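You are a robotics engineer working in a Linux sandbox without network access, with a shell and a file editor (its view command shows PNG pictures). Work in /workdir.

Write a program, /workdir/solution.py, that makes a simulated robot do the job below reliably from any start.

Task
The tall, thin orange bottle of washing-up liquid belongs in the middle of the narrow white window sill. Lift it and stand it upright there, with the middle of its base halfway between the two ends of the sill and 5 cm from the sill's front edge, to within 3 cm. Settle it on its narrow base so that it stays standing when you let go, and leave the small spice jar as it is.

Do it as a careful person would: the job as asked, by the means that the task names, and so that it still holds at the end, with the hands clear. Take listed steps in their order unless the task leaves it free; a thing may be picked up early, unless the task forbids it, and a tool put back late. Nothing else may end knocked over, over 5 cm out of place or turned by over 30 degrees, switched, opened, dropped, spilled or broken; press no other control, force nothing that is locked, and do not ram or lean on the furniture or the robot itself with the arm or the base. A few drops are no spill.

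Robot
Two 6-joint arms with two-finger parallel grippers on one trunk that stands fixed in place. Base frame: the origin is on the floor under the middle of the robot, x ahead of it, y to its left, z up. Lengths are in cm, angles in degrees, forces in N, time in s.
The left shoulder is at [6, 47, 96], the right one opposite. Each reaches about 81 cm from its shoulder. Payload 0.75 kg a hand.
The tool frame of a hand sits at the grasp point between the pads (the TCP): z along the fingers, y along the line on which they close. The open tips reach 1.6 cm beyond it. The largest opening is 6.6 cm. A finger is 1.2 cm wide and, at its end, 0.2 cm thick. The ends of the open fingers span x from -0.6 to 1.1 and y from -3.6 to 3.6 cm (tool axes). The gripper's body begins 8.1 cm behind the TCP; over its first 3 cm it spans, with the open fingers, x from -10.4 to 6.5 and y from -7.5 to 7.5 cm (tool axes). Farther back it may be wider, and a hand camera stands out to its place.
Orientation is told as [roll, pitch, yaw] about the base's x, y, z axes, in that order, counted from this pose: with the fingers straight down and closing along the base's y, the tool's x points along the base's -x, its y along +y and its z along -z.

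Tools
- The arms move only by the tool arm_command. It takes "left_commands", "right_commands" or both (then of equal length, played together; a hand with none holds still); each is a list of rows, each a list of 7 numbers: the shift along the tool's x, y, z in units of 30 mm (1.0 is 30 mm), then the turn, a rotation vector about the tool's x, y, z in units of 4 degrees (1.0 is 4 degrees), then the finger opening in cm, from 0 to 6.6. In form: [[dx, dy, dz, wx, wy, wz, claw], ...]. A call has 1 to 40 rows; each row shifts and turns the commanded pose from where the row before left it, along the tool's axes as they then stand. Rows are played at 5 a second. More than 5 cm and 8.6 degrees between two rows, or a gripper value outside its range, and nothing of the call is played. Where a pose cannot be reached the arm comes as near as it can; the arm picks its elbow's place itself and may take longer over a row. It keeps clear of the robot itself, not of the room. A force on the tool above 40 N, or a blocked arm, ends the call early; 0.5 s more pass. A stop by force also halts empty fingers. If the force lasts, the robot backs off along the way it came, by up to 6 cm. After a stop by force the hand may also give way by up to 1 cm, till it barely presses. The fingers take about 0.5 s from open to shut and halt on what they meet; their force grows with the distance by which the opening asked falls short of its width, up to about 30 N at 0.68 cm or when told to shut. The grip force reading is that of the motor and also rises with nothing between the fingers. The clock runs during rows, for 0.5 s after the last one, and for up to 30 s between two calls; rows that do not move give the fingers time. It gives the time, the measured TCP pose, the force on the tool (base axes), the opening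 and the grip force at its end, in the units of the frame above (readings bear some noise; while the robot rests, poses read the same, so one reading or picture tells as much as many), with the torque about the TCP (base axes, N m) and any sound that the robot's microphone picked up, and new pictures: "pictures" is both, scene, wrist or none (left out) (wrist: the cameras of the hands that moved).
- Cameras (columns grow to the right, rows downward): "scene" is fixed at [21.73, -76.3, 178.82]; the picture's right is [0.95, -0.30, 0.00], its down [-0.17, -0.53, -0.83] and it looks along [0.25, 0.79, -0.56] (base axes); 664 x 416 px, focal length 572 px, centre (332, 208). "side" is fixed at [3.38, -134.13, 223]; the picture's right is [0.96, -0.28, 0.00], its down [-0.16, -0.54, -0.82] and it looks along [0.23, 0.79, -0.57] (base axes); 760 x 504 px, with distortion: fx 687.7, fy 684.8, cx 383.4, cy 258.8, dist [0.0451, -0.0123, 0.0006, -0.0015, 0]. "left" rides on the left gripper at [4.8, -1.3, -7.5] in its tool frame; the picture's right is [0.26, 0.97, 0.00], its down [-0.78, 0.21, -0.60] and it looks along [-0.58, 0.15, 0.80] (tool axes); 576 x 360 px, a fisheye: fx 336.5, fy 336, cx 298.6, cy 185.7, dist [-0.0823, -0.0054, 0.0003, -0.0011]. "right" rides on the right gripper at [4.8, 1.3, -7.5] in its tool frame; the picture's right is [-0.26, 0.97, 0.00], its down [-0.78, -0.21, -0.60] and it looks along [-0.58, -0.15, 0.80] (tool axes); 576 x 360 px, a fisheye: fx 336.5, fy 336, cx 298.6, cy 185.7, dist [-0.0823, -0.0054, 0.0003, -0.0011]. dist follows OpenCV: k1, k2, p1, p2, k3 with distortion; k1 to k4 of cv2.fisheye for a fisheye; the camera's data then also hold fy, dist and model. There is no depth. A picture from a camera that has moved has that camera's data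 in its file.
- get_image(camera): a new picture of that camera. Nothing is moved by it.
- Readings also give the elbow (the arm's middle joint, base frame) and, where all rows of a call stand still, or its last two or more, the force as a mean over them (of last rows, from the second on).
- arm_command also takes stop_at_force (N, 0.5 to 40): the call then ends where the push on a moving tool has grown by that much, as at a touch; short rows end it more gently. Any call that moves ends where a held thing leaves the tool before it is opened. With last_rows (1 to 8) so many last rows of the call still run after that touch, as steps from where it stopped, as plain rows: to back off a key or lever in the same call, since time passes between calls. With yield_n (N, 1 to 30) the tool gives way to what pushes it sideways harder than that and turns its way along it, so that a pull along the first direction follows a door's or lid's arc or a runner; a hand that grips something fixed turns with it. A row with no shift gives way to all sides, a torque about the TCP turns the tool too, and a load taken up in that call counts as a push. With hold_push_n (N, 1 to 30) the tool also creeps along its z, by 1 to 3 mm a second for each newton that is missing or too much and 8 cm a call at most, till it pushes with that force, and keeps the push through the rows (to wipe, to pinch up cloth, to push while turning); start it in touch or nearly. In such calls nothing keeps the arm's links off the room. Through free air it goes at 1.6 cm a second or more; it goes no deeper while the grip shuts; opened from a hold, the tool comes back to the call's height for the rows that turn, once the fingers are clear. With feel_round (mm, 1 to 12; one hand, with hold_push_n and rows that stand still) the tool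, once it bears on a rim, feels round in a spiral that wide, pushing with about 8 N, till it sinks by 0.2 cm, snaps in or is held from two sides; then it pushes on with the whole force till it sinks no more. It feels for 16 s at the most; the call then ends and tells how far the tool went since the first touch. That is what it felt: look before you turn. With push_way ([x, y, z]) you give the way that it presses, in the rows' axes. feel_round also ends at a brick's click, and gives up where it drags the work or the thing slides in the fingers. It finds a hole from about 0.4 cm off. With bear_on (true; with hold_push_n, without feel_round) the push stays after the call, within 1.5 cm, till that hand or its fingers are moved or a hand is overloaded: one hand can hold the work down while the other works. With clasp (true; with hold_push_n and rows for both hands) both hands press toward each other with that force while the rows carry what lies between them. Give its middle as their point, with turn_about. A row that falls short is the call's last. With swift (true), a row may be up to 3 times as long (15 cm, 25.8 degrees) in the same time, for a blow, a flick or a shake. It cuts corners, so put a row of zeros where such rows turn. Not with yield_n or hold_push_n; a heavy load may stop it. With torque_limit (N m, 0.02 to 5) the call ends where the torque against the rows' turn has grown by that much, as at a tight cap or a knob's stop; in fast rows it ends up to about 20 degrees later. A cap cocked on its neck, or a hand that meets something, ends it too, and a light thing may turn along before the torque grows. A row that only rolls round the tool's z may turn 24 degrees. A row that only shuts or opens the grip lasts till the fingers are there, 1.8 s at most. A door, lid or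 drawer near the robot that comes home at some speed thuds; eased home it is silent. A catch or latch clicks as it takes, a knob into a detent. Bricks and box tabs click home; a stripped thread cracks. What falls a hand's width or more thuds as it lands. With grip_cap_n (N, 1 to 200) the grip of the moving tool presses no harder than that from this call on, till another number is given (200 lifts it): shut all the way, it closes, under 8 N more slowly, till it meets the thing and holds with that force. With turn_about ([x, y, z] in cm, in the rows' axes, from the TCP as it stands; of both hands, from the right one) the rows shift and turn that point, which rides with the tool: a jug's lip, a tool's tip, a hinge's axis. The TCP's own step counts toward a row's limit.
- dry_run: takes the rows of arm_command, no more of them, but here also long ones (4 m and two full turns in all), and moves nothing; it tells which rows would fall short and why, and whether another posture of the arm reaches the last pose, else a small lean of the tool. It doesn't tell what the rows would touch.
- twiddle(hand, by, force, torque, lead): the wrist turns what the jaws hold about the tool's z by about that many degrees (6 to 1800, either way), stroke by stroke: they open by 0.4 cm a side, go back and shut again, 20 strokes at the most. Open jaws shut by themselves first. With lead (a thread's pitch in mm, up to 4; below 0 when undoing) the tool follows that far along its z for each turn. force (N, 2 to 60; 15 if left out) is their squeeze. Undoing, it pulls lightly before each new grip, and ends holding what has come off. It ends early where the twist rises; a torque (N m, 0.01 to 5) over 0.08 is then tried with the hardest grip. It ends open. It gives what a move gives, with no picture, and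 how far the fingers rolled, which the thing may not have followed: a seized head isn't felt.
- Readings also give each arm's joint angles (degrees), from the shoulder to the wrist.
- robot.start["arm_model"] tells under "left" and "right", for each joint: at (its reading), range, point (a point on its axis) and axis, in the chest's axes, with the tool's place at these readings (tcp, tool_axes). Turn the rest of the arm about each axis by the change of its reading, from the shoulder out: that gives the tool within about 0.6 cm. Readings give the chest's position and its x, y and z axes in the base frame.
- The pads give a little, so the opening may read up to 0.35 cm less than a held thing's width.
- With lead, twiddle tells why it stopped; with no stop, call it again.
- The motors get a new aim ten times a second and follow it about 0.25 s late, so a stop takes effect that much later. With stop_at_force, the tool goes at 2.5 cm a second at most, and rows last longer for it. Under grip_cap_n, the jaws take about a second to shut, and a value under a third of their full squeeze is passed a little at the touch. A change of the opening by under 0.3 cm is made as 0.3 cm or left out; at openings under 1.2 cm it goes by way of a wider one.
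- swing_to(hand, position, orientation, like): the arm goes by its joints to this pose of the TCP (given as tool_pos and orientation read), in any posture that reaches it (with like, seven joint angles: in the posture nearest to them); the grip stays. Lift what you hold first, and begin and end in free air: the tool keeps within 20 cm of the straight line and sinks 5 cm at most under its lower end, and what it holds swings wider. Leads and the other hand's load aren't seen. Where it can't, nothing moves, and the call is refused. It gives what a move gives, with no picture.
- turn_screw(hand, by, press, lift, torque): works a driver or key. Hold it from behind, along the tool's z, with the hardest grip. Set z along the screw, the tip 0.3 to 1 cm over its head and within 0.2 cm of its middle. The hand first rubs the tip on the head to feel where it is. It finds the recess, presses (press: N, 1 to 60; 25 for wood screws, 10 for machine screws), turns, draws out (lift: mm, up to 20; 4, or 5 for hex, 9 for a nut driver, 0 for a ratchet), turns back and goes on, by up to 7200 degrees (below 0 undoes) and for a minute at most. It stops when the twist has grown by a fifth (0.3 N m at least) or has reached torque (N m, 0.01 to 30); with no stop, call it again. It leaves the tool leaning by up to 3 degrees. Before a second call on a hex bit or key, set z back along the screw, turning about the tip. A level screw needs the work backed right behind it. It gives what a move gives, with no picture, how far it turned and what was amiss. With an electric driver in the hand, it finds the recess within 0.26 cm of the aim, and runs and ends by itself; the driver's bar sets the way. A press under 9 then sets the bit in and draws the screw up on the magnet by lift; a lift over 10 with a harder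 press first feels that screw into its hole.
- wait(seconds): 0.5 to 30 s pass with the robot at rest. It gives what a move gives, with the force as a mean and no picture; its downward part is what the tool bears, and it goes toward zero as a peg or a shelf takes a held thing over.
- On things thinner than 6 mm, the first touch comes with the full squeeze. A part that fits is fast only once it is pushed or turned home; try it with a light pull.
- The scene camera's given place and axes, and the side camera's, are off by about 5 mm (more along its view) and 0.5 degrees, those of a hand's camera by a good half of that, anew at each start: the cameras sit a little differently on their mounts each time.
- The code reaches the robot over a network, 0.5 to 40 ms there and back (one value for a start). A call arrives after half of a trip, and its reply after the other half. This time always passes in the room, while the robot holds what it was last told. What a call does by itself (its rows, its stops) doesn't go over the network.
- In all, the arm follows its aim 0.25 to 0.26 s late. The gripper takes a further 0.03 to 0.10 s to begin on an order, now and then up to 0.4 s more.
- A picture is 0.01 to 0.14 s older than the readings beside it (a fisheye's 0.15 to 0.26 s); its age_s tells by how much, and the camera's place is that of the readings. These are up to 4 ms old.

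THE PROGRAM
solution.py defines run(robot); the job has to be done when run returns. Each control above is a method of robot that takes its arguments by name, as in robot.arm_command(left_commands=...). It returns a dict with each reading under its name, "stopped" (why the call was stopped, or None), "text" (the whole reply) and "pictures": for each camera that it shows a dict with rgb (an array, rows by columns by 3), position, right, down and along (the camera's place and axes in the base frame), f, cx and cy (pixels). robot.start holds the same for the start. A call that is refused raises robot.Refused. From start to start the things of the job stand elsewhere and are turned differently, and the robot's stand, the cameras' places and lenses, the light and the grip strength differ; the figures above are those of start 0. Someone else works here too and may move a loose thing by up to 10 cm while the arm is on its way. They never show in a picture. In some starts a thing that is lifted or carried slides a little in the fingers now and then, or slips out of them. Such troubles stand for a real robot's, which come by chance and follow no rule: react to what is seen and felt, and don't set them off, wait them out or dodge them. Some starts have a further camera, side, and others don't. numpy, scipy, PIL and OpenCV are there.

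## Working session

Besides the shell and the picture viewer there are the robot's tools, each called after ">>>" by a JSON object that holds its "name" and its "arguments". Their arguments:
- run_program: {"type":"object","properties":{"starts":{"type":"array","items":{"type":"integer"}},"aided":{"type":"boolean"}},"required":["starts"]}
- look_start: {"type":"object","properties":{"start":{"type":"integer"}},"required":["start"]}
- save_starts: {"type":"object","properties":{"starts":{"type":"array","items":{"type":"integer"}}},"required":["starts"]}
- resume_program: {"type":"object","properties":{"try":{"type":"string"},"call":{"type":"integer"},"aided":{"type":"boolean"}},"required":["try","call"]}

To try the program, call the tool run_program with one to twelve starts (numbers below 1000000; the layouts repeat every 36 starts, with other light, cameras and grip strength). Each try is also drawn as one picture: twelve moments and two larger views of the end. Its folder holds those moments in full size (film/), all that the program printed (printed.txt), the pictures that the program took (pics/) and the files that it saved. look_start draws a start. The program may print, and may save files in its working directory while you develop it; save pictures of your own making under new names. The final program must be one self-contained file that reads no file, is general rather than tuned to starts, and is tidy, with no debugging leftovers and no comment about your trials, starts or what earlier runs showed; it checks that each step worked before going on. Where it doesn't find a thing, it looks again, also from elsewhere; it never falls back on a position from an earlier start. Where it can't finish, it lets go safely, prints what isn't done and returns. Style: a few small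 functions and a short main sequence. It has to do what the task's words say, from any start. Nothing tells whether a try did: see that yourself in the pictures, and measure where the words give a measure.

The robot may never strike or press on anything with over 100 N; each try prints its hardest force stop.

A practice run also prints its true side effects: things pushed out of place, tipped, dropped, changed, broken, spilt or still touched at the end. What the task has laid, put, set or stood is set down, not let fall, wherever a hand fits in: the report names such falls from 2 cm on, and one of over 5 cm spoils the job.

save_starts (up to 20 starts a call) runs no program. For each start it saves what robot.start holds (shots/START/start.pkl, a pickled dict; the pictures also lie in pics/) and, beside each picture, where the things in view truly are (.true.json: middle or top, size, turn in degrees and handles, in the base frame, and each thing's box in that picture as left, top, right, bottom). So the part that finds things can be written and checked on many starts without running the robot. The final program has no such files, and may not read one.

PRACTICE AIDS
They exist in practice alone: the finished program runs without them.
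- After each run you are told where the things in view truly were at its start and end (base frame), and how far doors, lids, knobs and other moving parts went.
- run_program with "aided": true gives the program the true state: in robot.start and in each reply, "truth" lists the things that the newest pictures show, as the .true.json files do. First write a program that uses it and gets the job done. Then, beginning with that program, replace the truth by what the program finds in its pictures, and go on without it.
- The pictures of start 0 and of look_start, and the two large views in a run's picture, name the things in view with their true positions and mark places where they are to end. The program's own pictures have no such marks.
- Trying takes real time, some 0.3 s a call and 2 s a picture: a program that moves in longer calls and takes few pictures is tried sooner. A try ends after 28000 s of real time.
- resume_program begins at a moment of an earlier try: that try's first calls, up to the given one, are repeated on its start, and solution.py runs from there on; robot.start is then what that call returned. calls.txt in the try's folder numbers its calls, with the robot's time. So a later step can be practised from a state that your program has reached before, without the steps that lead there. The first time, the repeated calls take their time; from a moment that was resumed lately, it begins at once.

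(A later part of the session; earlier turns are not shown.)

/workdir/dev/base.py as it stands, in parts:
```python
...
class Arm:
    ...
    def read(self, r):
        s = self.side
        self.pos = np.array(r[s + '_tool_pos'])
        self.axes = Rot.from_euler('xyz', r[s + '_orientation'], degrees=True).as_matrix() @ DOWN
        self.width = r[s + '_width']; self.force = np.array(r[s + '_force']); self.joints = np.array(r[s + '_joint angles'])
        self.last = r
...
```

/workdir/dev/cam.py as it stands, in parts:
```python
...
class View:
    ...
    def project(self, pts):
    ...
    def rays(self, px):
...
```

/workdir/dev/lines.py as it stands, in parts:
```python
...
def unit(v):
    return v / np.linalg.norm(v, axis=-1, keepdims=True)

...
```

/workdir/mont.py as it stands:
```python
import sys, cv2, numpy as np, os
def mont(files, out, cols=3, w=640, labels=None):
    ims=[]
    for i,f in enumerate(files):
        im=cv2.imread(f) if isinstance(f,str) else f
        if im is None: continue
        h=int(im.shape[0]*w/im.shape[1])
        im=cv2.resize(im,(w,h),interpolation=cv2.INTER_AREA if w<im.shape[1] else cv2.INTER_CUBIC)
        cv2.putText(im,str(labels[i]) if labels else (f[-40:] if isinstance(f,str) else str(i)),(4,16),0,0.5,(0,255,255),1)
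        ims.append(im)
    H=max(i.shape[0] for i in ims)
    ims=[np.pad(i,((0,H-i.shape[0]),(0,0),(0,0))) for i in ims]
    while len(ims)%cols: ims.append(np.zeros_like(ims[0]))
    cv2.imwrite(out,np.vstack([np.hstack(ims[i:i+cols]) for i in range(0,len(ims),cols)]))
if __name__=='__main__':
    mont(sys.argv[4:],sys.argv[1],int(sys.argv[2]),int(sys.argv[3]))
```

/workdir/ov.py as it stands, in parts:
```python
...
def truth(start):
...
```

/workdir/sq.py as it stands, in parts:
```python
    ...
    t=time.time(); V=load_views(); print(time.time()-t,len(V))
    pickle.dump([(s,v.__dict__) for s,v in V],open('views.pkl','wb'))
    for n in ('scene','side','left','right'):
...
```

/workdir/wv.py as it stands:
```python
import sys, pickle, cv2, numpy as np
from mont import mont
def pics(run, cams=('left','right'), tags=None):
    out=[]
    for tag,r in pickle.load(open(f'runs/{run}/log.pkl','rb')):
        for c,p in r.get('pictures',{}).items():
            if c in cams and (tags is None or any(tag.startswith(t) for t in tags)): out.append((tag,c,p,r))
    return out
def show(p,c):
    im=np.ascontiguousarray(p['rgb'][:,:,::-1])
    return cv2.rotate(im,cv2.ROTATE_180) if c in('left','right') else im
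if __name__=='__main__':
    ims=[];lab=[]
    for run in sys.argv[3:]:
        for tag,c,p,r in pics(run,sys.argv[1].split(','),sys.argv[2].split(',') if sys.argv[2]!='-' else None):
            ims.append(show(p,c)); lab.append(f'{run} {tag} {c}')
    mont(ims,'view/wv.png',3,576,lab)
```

View /workdir/view/ov.png

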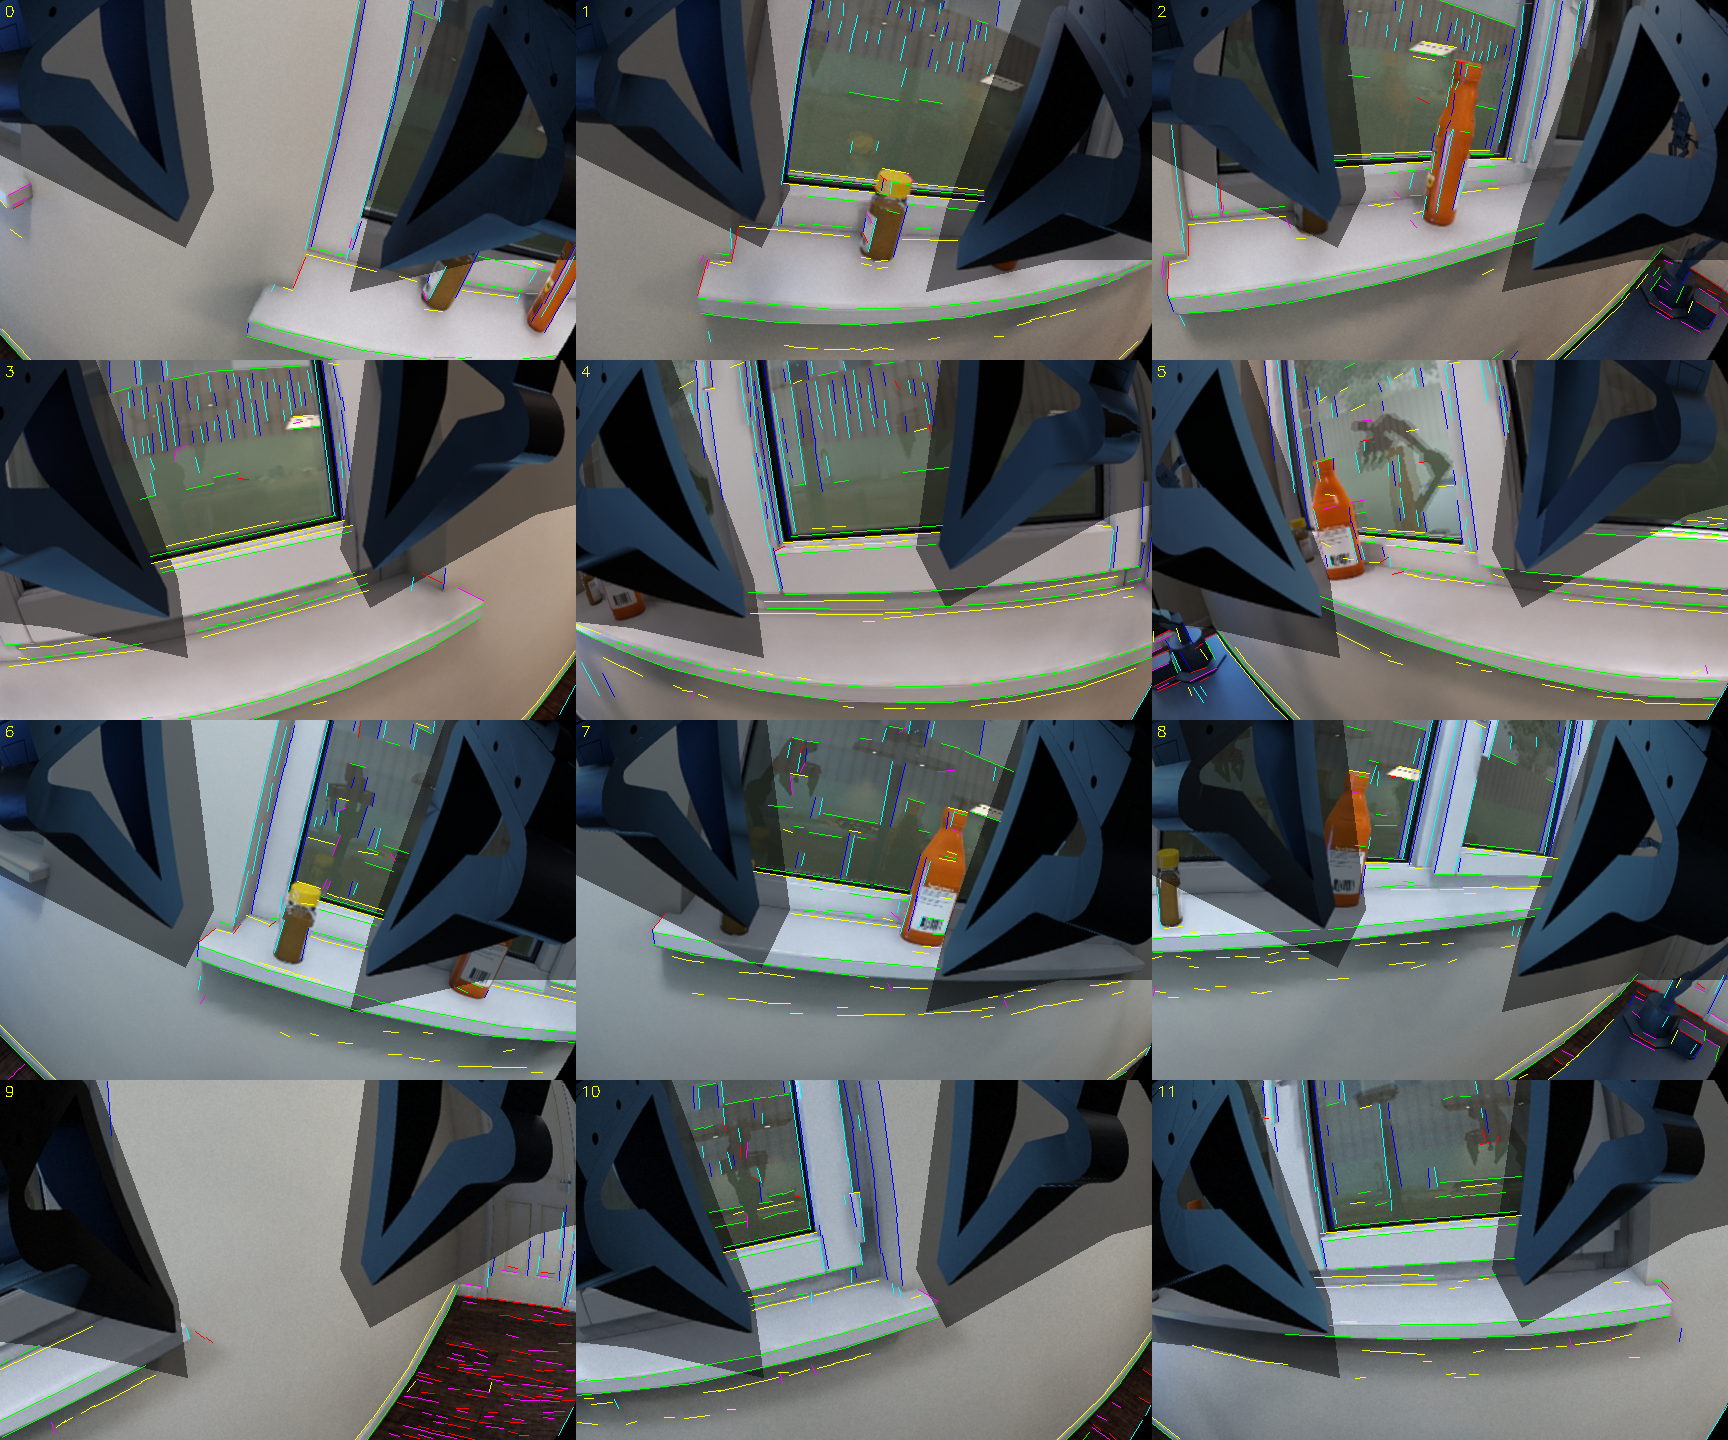

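```bash
cd /workdir; cat > vote.py <<'E'
from sq import *
import matplotlib; matplotlib.use('Agg'); import matplotlib.pyplot as plt
V=[]
for s,d in pickle.load(open('views.pkl','rb')):
    v=View.__new__(View); v.__dict__=d; V.append((s,v))
def vote(axis, g0, g1, rng):
    o=[i for i in range(3) if i!=axis]
    A,B=np.meshgrid(g0,g1); acc=np.zeros((2,)+A.shape)
    for s,v in V:
        S=truth(s)[0]+[-6,0,0]; c=v.pos-S
        per=np.zeros_like(acc)
        for e,p in zip(v.rays(v.seg[v.axis==axis]),v.sense[v.axis==axis]):
            m=unit(e.sum(0)); d=unit(m[o])
            along=(A-c[o[0]])*d[0]+(B-c[o[1]])*d[1]; off=(A-c[o[0]])*d[1]-(B-c[o[1]])*d[0]
            t=[c[axis]+along*x[axis]/np.linalg.norm(x[o]) for x in e]
            L=np.clip(np.minimum(np.maximum(*t),rng[1])-np.maximum(np.minimum(*t),rng[0]),0,None)
            per[int(p)]+=L*np.exp(-off**2/2/0.3**2)*(along>0)
        acc+=np.minimum(per/(rng[1]-rng[0]),1)
    return acc
fig,ax=plt.subplots(2,4,figsize=(18,14))
gx=np.arange(-3,24,0.15); gz=np.arange(-6,16,0.15); gy=np.arange(-68,68,0.2)
def rgb(a): 
    a=a/a.max(); return np.dstack([a[1],a[0],0*a[0]])**0.9
fig=plt.figure(figsize=(18,13))
for i,rng in enumerate([(8,52),(-52,-8)]):
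    a=vote(1,gx,gz,rng); ax=fig.add_subplot(3,2,i+1); ax.imshow(rgb(a),origin='lower',extent=[gx[0],gx[-1],gz[0],gz[-1]]); ax.set_title(f'y lines {rng}'); ax.grid(alpha=.2)
    from scipy.ndimage import maximum_filter
    for p in (0,1):
        pk=np.argwhere((a[p]==maximum_filter(a[p],9))&(a[p]>0.3*a.max()))
        print(rng,p,[(round(gx[j],1).item(),round(gz[k],1).item(),round(a[p][k,j])) for k,j in pk])
for i,rng in enumerate([(10,28),(32,42)]):
    a=vote(2,gx,gy,rng); ax=fig.add_subplot(3,1,i+2); ax.imshow(rgb(a).transpose(1,0,2),origin='lower',extent=[gy[0],gy[-1],gx[0],gx[-1]]); ax.set_title(f'z lines {rng}'); ax.grid(alpha=.2)
    for p in (0,1):
        pk=np.argwhere((a[p]==maximum_filter(a[p],9))&(a[p]>0.3*a.max()))
        print(rng,p,[(round(gx[j],1).item(),round(gy[k],1).item(),round(a[p][k,j])) for k,j in pk])
plt.tight_layout(); plt.savefig('view/vote.png',dpi=85)
E
time python3 vote.py
```

```text
Traceback (most recent call last):
  File "/workdir/vote.py", line 2, in <module>
    import matplotlib; matplotlib.use('Agg'); import matplotlib.pyplot as plt
    ^^^^^^^^^^^^^^^^^
ModuleNotFoundError: No module named 'matplotlib'

real	0m0.485s
user	0m0.554s
sys	0m0.044s
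```

View /workdir/view/vote.png

```text
The path /workdir/view/vote.png does not exist. Please provide a valid path.
```

```bash
cd /workdir; python3 - <<'E'
s=open('vote.py').read()
s=s.replace("import matplotlib; matplotlib.use('Agg'); import matplotlib.pyplot as plt\n","from scipy.ndimage import maximum_filter\n")
s=s[:s.index("fig,ax=plt")]+'''
gx=np.arange(-3,24,0.15); gz=np.arange(-6,16,0.15); gy=np.arange(-68,68,0.2)
def img(a,h,v,k):
    a=a/a.max(); im=(np.dstack([0*a[0],a[0],a[1]])*255).astype(np.uint8)[::-1]
    W,H=int((h[-1]-h[0])*k),int((v[-1]-v[0])*k)
    im=cv2.resize(im,(W,H))
    for x in range(-70,70,5):
        u=int((x-h[0])*k); w=int((v[-1]-x)*k)
        if 0<=u<W: im[:,u]=np.maximum(im[:,u],60); cv2.putText(im,str(x),(u,H-4),0,0.4,(255,255,255))
        if 0<=w<H: im[w]=np.maximum(im[w],60); cv2.putText(im,str(x),(0,w),0,0.4,(255,255,255))
    return im
top=[];low=[]
for i,rng in enumerate([(8,52),(-52,-8)]):
    a=vote(1,gx,gz,rng); top.append(img(a,gx,gz,25))
    for p in (0,1):
        pk=np.argwhere((a[p]==maximum_filter(a[p],9))&(a[p]>0.35*a.max()))
        print(rng,p,[(round(gx[j],1).item(),round(gz[k],1).item(),round(a[p][k,j])) for k,j in pk])
for i,rng in enumerate([(10,28),(32,42)]):
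    a=vote(2,gx,gy,rng); low.append(img(a.transpose(0,2,1),gy,gx,12))
    for p in (0,1):
        pk=np.argwhere((a[p]==maximum_filter(a[p],9))&(a[p]>0.35*a.max()))
        print(rng,p,[(round(gx[j],1).item(),round(gy[k],1).item(),round(a[p][k,j])) for k,j in pk])
t=np.hstack(top); t=np.pad(t,((0,0),(0,low[0].shape[1]-t.shape[1]),(0,0)))
cv2.imwrite('view/vote.png',np.vstack([t]+low))
'''
open('vote.py','w').write(s)
E
time python3 vote.py
```

```text
(8, 52) 0 [(5.8, -5.8, 19), (23.5, -4.0, 18), (21.9, -2.8, 17), (0.3, -2.7, 41), (-0.5, -0.1, 43), (14.8, 0.6, 21), (14.4, 4.8, 19), (19.9, 5.1, 31), (13.2, 7.2, 18), (11.4, 7.8, 17)]
(8, 52) 1 [(13.0, 0.0, 17), (22.9, 2.9, 21), (17.2, 5.1, 33), (22.0, 5.1, 26)]
(-52, -8) 0 [(6.0, -6.0, 19), (22.3, -3.3, 16), (0.3, -2.5, 39), (19.2, -1.8, 20), (23.1, -0.7, 21), (-2.8, -0.6, 24), (16.9, -0.6, 24), (-0.5, -0.1, 43), (13.3, 1.2, 24), (18.4, 1.4, 23), (12.3, 4.1, 45), (22.2, 6.8, 16), (19.6, 7.5, 18), (17.1, 8.1, 18), (12.4, 9.6, 29), (18.0, 10.4, 34), (11.4, 11.6, 19), (10.0, 11.9, 19)]
(-52, -8) 1 [(21.4, -4.2, 18), (18.9, -2.7, 21), (20.2, -0.6, 17), (13.5, 0.0, 29), (18.0, 0.5, 19), (15.9, 1.4, 17), (14.5, 2.0, 17), (20.7, 8.7, 20), (15.7, 10.1, 39), (13.6, 10.7, 31), (19.5, 10.8, 21), (13.9, 13.1, 17), (12.3, 14.0, 17)]
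(10, 28) 0 [(6.0, -62.2, 16), (21.7, -55.2, 21), (20.1, -52.2, 18), (13.8, -51.6, 23), (15.3, -51.0, 26), (11.7, -49.0, 14), (14.2, -9.6, 16), (19.2, -9.2, 16), (17.7, -7.8, 29), (18.7, -7.2, 28), (20.2, -6.2, 24), (16.3, -6.0, 18), (22.3, -5.4, 18), (23.4, -4.8, 20), (18.1, -4.6, 20), (20.5, -3.2, 15), (22.9, -3.2, 21), (10.5, -2.6, 15), (23.5, -1.4, 16), (12.7, -1.0, 39), (15.0, 0.4, 14), (22.3, 2.2, 26), (16.0, 3.4, 32), (21.1, 3.4, 25), (19.5, 56.6, 24), (11.7, 57.2, 14), (14.4, 61.6, 20)]
(10, 28) 1 [(12.1, -58.2, 18), (11.8, -56.8, 16), (20.2, -55.4, 14), (17.5, -51.0, 23), (16.0, -11.2, 17), (16.0, -9.8, 17), (18.0, -8.8, 16), (13.0, -7.8, 35), (19.8, -7.6, 21), (15.7, -7.2, 23), (21.1, -6.6, 21), (17.8, -5.8, 20), (23.7, -5.8, 20), (16.9, -4.6, 22), (21.3, -4.6, 22), (20.5, -4.0, 22), (19.3, -3.4, 24), (23.7, -3.2, 20), (16.5, -2.2, 20), (22.2, -1.4, 20), (23.1, -0.6, 22), (14.1, 0.6, 26), (19.9, 2.6, 28), (18.0, 3.2, 25), (20.5, 55.0, 19), (16.0, 56.8, 25), (21.9, 57.0, 24), (12.1, 57.4, 15), (10.3, 58.2, 18), (11.7, 60.2, 16), (6.0, 61.8, 23), (13.2, 63.0, 16)]
(32, 42) 0 [(6.1, -62.4, 18), (21.4, -54.8, 14), (20.4, -52.4, 14), (13.9, -51.4, 18), (15.4, -51.0, 20), (11.5, -48.4, 13), (4.5, -33.6, 15), (2.8, -18.0, 13), (14.5, -13.0, 16), (10.2, -12.0, 13), (14.4, -11.4, 20), (13.9, -10.0, 20), (3.0, -9.4, 14), (19.2, -9.4, 17), (15.9, -9.2, 23), (12.7, -8.8, 15), (13.9, -7.8, 18), (17.7, -7.8, 26), (18.7, -7.2, 25), (20.2, -6.2, 22), (14.8, -5.8, 14), (16.3, -5.8, 16), (22.2, -5.2, 16), (18.4, -5.0, 20), (6.3, -4.8, 13), (9.1, -4.4, 33), (8.1, -3.2, 28), (22.9, -3.2, 20), (21.6, -1.8, 16), (23.8, -1.8, 16), (19.5, -1.6, 13), (12.7, -1.0, 36), (23.8, -0.6, 17), (9.4, 2.0, 14), (13.9, 2.2, 16), (22.3, 2.2, 26), (16.2, 3.2, 31), (21.1, 3.2, 26), (10.6, 3.4, 13), (8.1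, 3.6, 15), (19.2, 5.6, 19), (15.3, 5.8, 18), (12.7, 7.2, 14), (4.5, 7.8, 14), (11.4, 8.2, 15), (7.5, 10.2, 13), (8.4, 11.4, 13), (6.9, 13.4, 16), (10.3, 14.6, 13), (-1.1, 24.2, 15), (2.1, 27.2, 14), (17.1, 53.6, 16), (19.0, 56.0, 19), (13.6, 60.2, 14)]
(32, 42) 1 [(12.4, -58.0, 20), (19.6, -54.0, 13), (17.5, -51.0, 17), (9.0, -24.2, 13), (-2.0, -23.6, 13), (22.6, -20.6, 13), (8.1, -20.0, 14), (16.5, -18.4, 13), (4.3, -18.0, 13), (3.7, -16.6, 14), (14.4, -15.6, 14), (10.6, -15.4, 13), (7.3, -15.2, 15), (8.2, -15.0, 16), (17.4, -15.0, 16), (6.0, -14.0, 13), (10.0, -13.8, 16), (10.9, -13.0, 15), (9.0, -12.4, 14), (12.6, -12.2, 21), (7.9, -11.4, 15), (16.2, -11.0, 21), (15.1, -10.4, 21), (12.0, -10.0, 22), (10.9, -9.2, 22), (17.8, -9.0, 19), (20.5, -9.0, 15), (12.9, -8.0, 31), (22.3, -7.8, 15), (15.6, -7.4, 23), (19.8, -7.4, 22), (12.1, -6.8, 26), (21.0, -6.4, 18), (23.4, -5.8, 17), (7.3, -4.8, 36), (21.3, -4.6, 21), (16.9, -4.4, 19), (19.0, -4.4, 21), (20.2, -3.8, 22), (9.1, -3.4, 20), (19.3, -3.4, 21), (23.7, -3.2, 18), (22.9, -2.2, 19), (16.5, -2.0, 19), (6.1, -1.6, 15), (21.7, -0.6, 19), (14.4, 0.0, 28), (23.8, 0.0, 18), (22.3, 0.4, 19), (5.5, 1.0, 15), (20.5, 2.2, 25), (19.3, 3.0, 26), (11.7, 3.8, 14), (10.2, 4.2, 13), (17.5, 4.2, 24), (6.9, 8.0, 13), (-2.0, 11.4, 13), (5.5, 11.8, 13), (8.8, 13.8, 14), (-1.7, 19.6, 14), (2.2, 21.4, 13), (0.9, 24.0, 14), (7.9, 41.0, 13), (10.6, 46.0, 13), (12.1, 51.0, 13), (19.2, 52.8, 13), (15.1, 55.2, 19), (20.4, 55.2, 18), (21.4, 56.4, 17), (16.0, 56.6, 21), (10.6, 58.6, 19), (4.6, 59.8, 15), (11.7, 60.2, 15), (6.0, 61.8, 25)]
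real	1m11.195s
user	1m7.867s
sys	0m0.588s
```

View /workdir/view/vote.png

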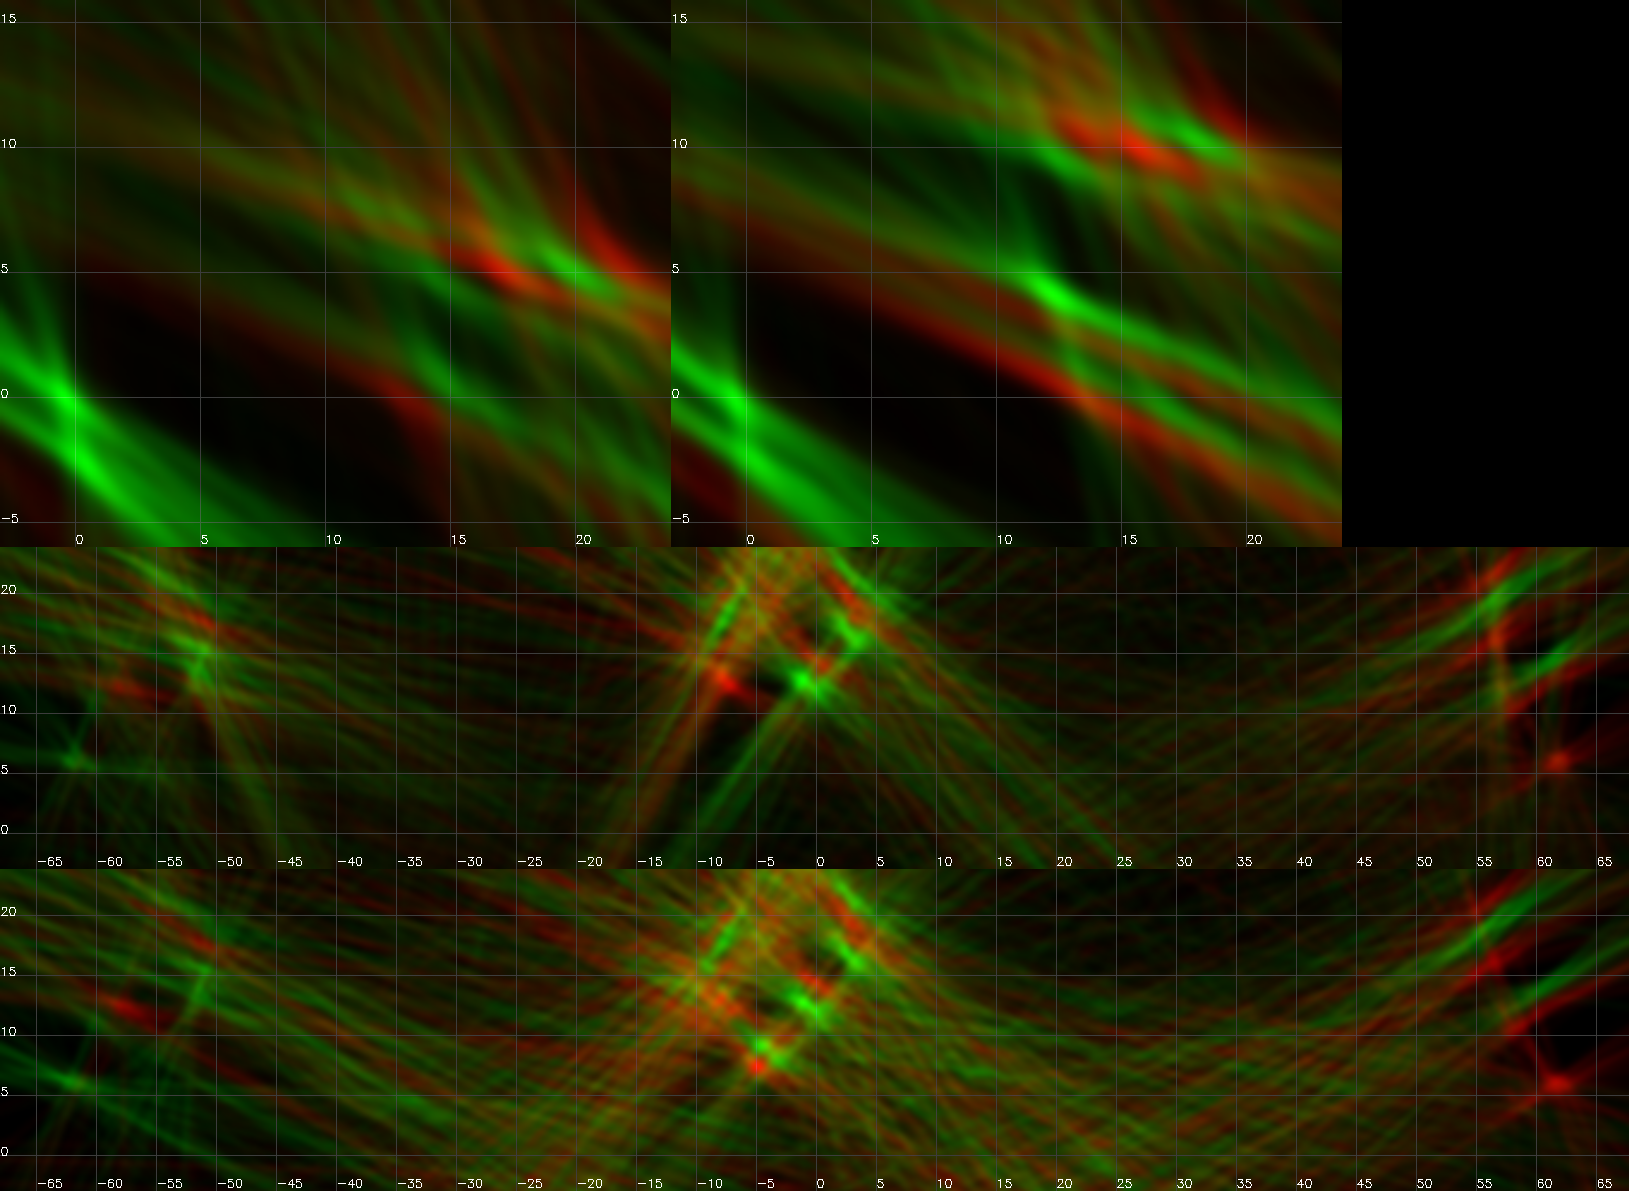

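```bash
cd /workdir; cat > tips.py <<'E'
import pickle, numpy as np, cv2
exec(open('dev/cam.py').read())
from wv import pics
from mont import mont
np.set_printoptions(suppress=True, precision=2, linewidth=200)
DOWN=np.diag([-1.,1,-1])
ims=[];res={}
for s in [36,37,41,44,52,57,60,66]:
  for side in ('left','right'):
    P=pics(f'006_start{s}',(side,),['survey'])
    stack=[]
    for tag,c,p,r in P:
        rgb=p['rgb'].astype(np.float32)+4
        stack.append(np.log(rgb[...,0]**2/rgb[...,2]))
    m=np.median(stack,0)
    v=View(p); A=Rot.from_euler('xyz',r[side+'_orientation'],degrees=True).as_matrix()@DOWN; T=np.array(r[side+'_tool_pos'])
    if s==36: print(side,(v.pos-T)@A)
    for sg in (-1,1):
        u=v.project(T+A@[0.5,sg*3.4,1.6]); x,y=u.round().astype(int)
        w=cv2.GaussianBlur(m,(0,0),0.8)[y-35:y+35,x-35:x+35]
        lo,hi=np.percentile(w,10),np.median(w[:12])
        b=(w<np.log((np.exp(lo)+np.exp(hi))/2)-0.2).astype(np.uint8)
        n,lab,st,_=cv2.connectedComponentsWithStats(b); k=1+st[1:,4].argmax()
        yy,xx=np.nonzero(lab==k); i=np.argsort(yy+0.3*sg*xx)[:3]
        tip=np.array([xx[i].mean()+x-35,yy[i].mean()+y-35])
        d=v.rays(tip)@A; o=(v.pos-T)@A; q=o+d*(1.6-o[2])/d[2]
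        res.setdefault((side,sg),[]).append(q)
        im=cv2.resize(np.clip((w-lo)/(hi-lo)*200+20,0,255).astype(np.uint8),None,fx=3,fy=3); im=cv2.cvtColor(im,cv2.COLOR_GRAY2BGR)
        cv2.circle(im,(int(xx[i].mean()*3+1),int(yy[i].mean()*3+1)),3,(0,0,255),-1); ims.append(im)
for k,q in res.items(): print(k,np.mean(q,0),np.std(q,0))
mont(ims,'view/tips.png',8,180,['']*99)
E
python3 tips.py; python3 - <<'E'
import sys; sys.path.insert(0,'/workdir')
import pickle, numpy as np, cv2, json
from wv import pics
from mont import mont
ims=[]
def orange(rgb):
    r,g,b=np.moveaxis(rgb.astype(np.float32)+1,2,0)
    return r,g,b
for run,tag,c in [('005_start2','pre10','right'),('005_start2','at','right'),('005_start2','shut','right'),('005_start10','pre10','left'),('005_start10','at','left'),('005_start10','shut','left')]:
    for t,cc,p,r in pics(run,(c,),[tag])[:1]:
        ims.append(cv2.rotate(np.ascontiguousarray(p['rgb'][:,:,::-1]),cv2.ROTATE_180))
mont(ims,'view/wv.png',3,500)
E
```

```text
left [ 4.8  -1.24 -7.38]
right [ 4.81  1.37 -7.51]
('left', -1) [ 0.82 -3.22  1.6 ] [0.13 0.19 0.  ]
('left', 1) [0.79 3.33 1.6 ] [0.12 0.37 0.  ]
('right', -1) [ 0.69 -3.4   1.6 ] [0.31 0.17 0.  ]
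('right', 1) [0.71 3.38 1.6 ] [0.29 0.16 0.  ]
```

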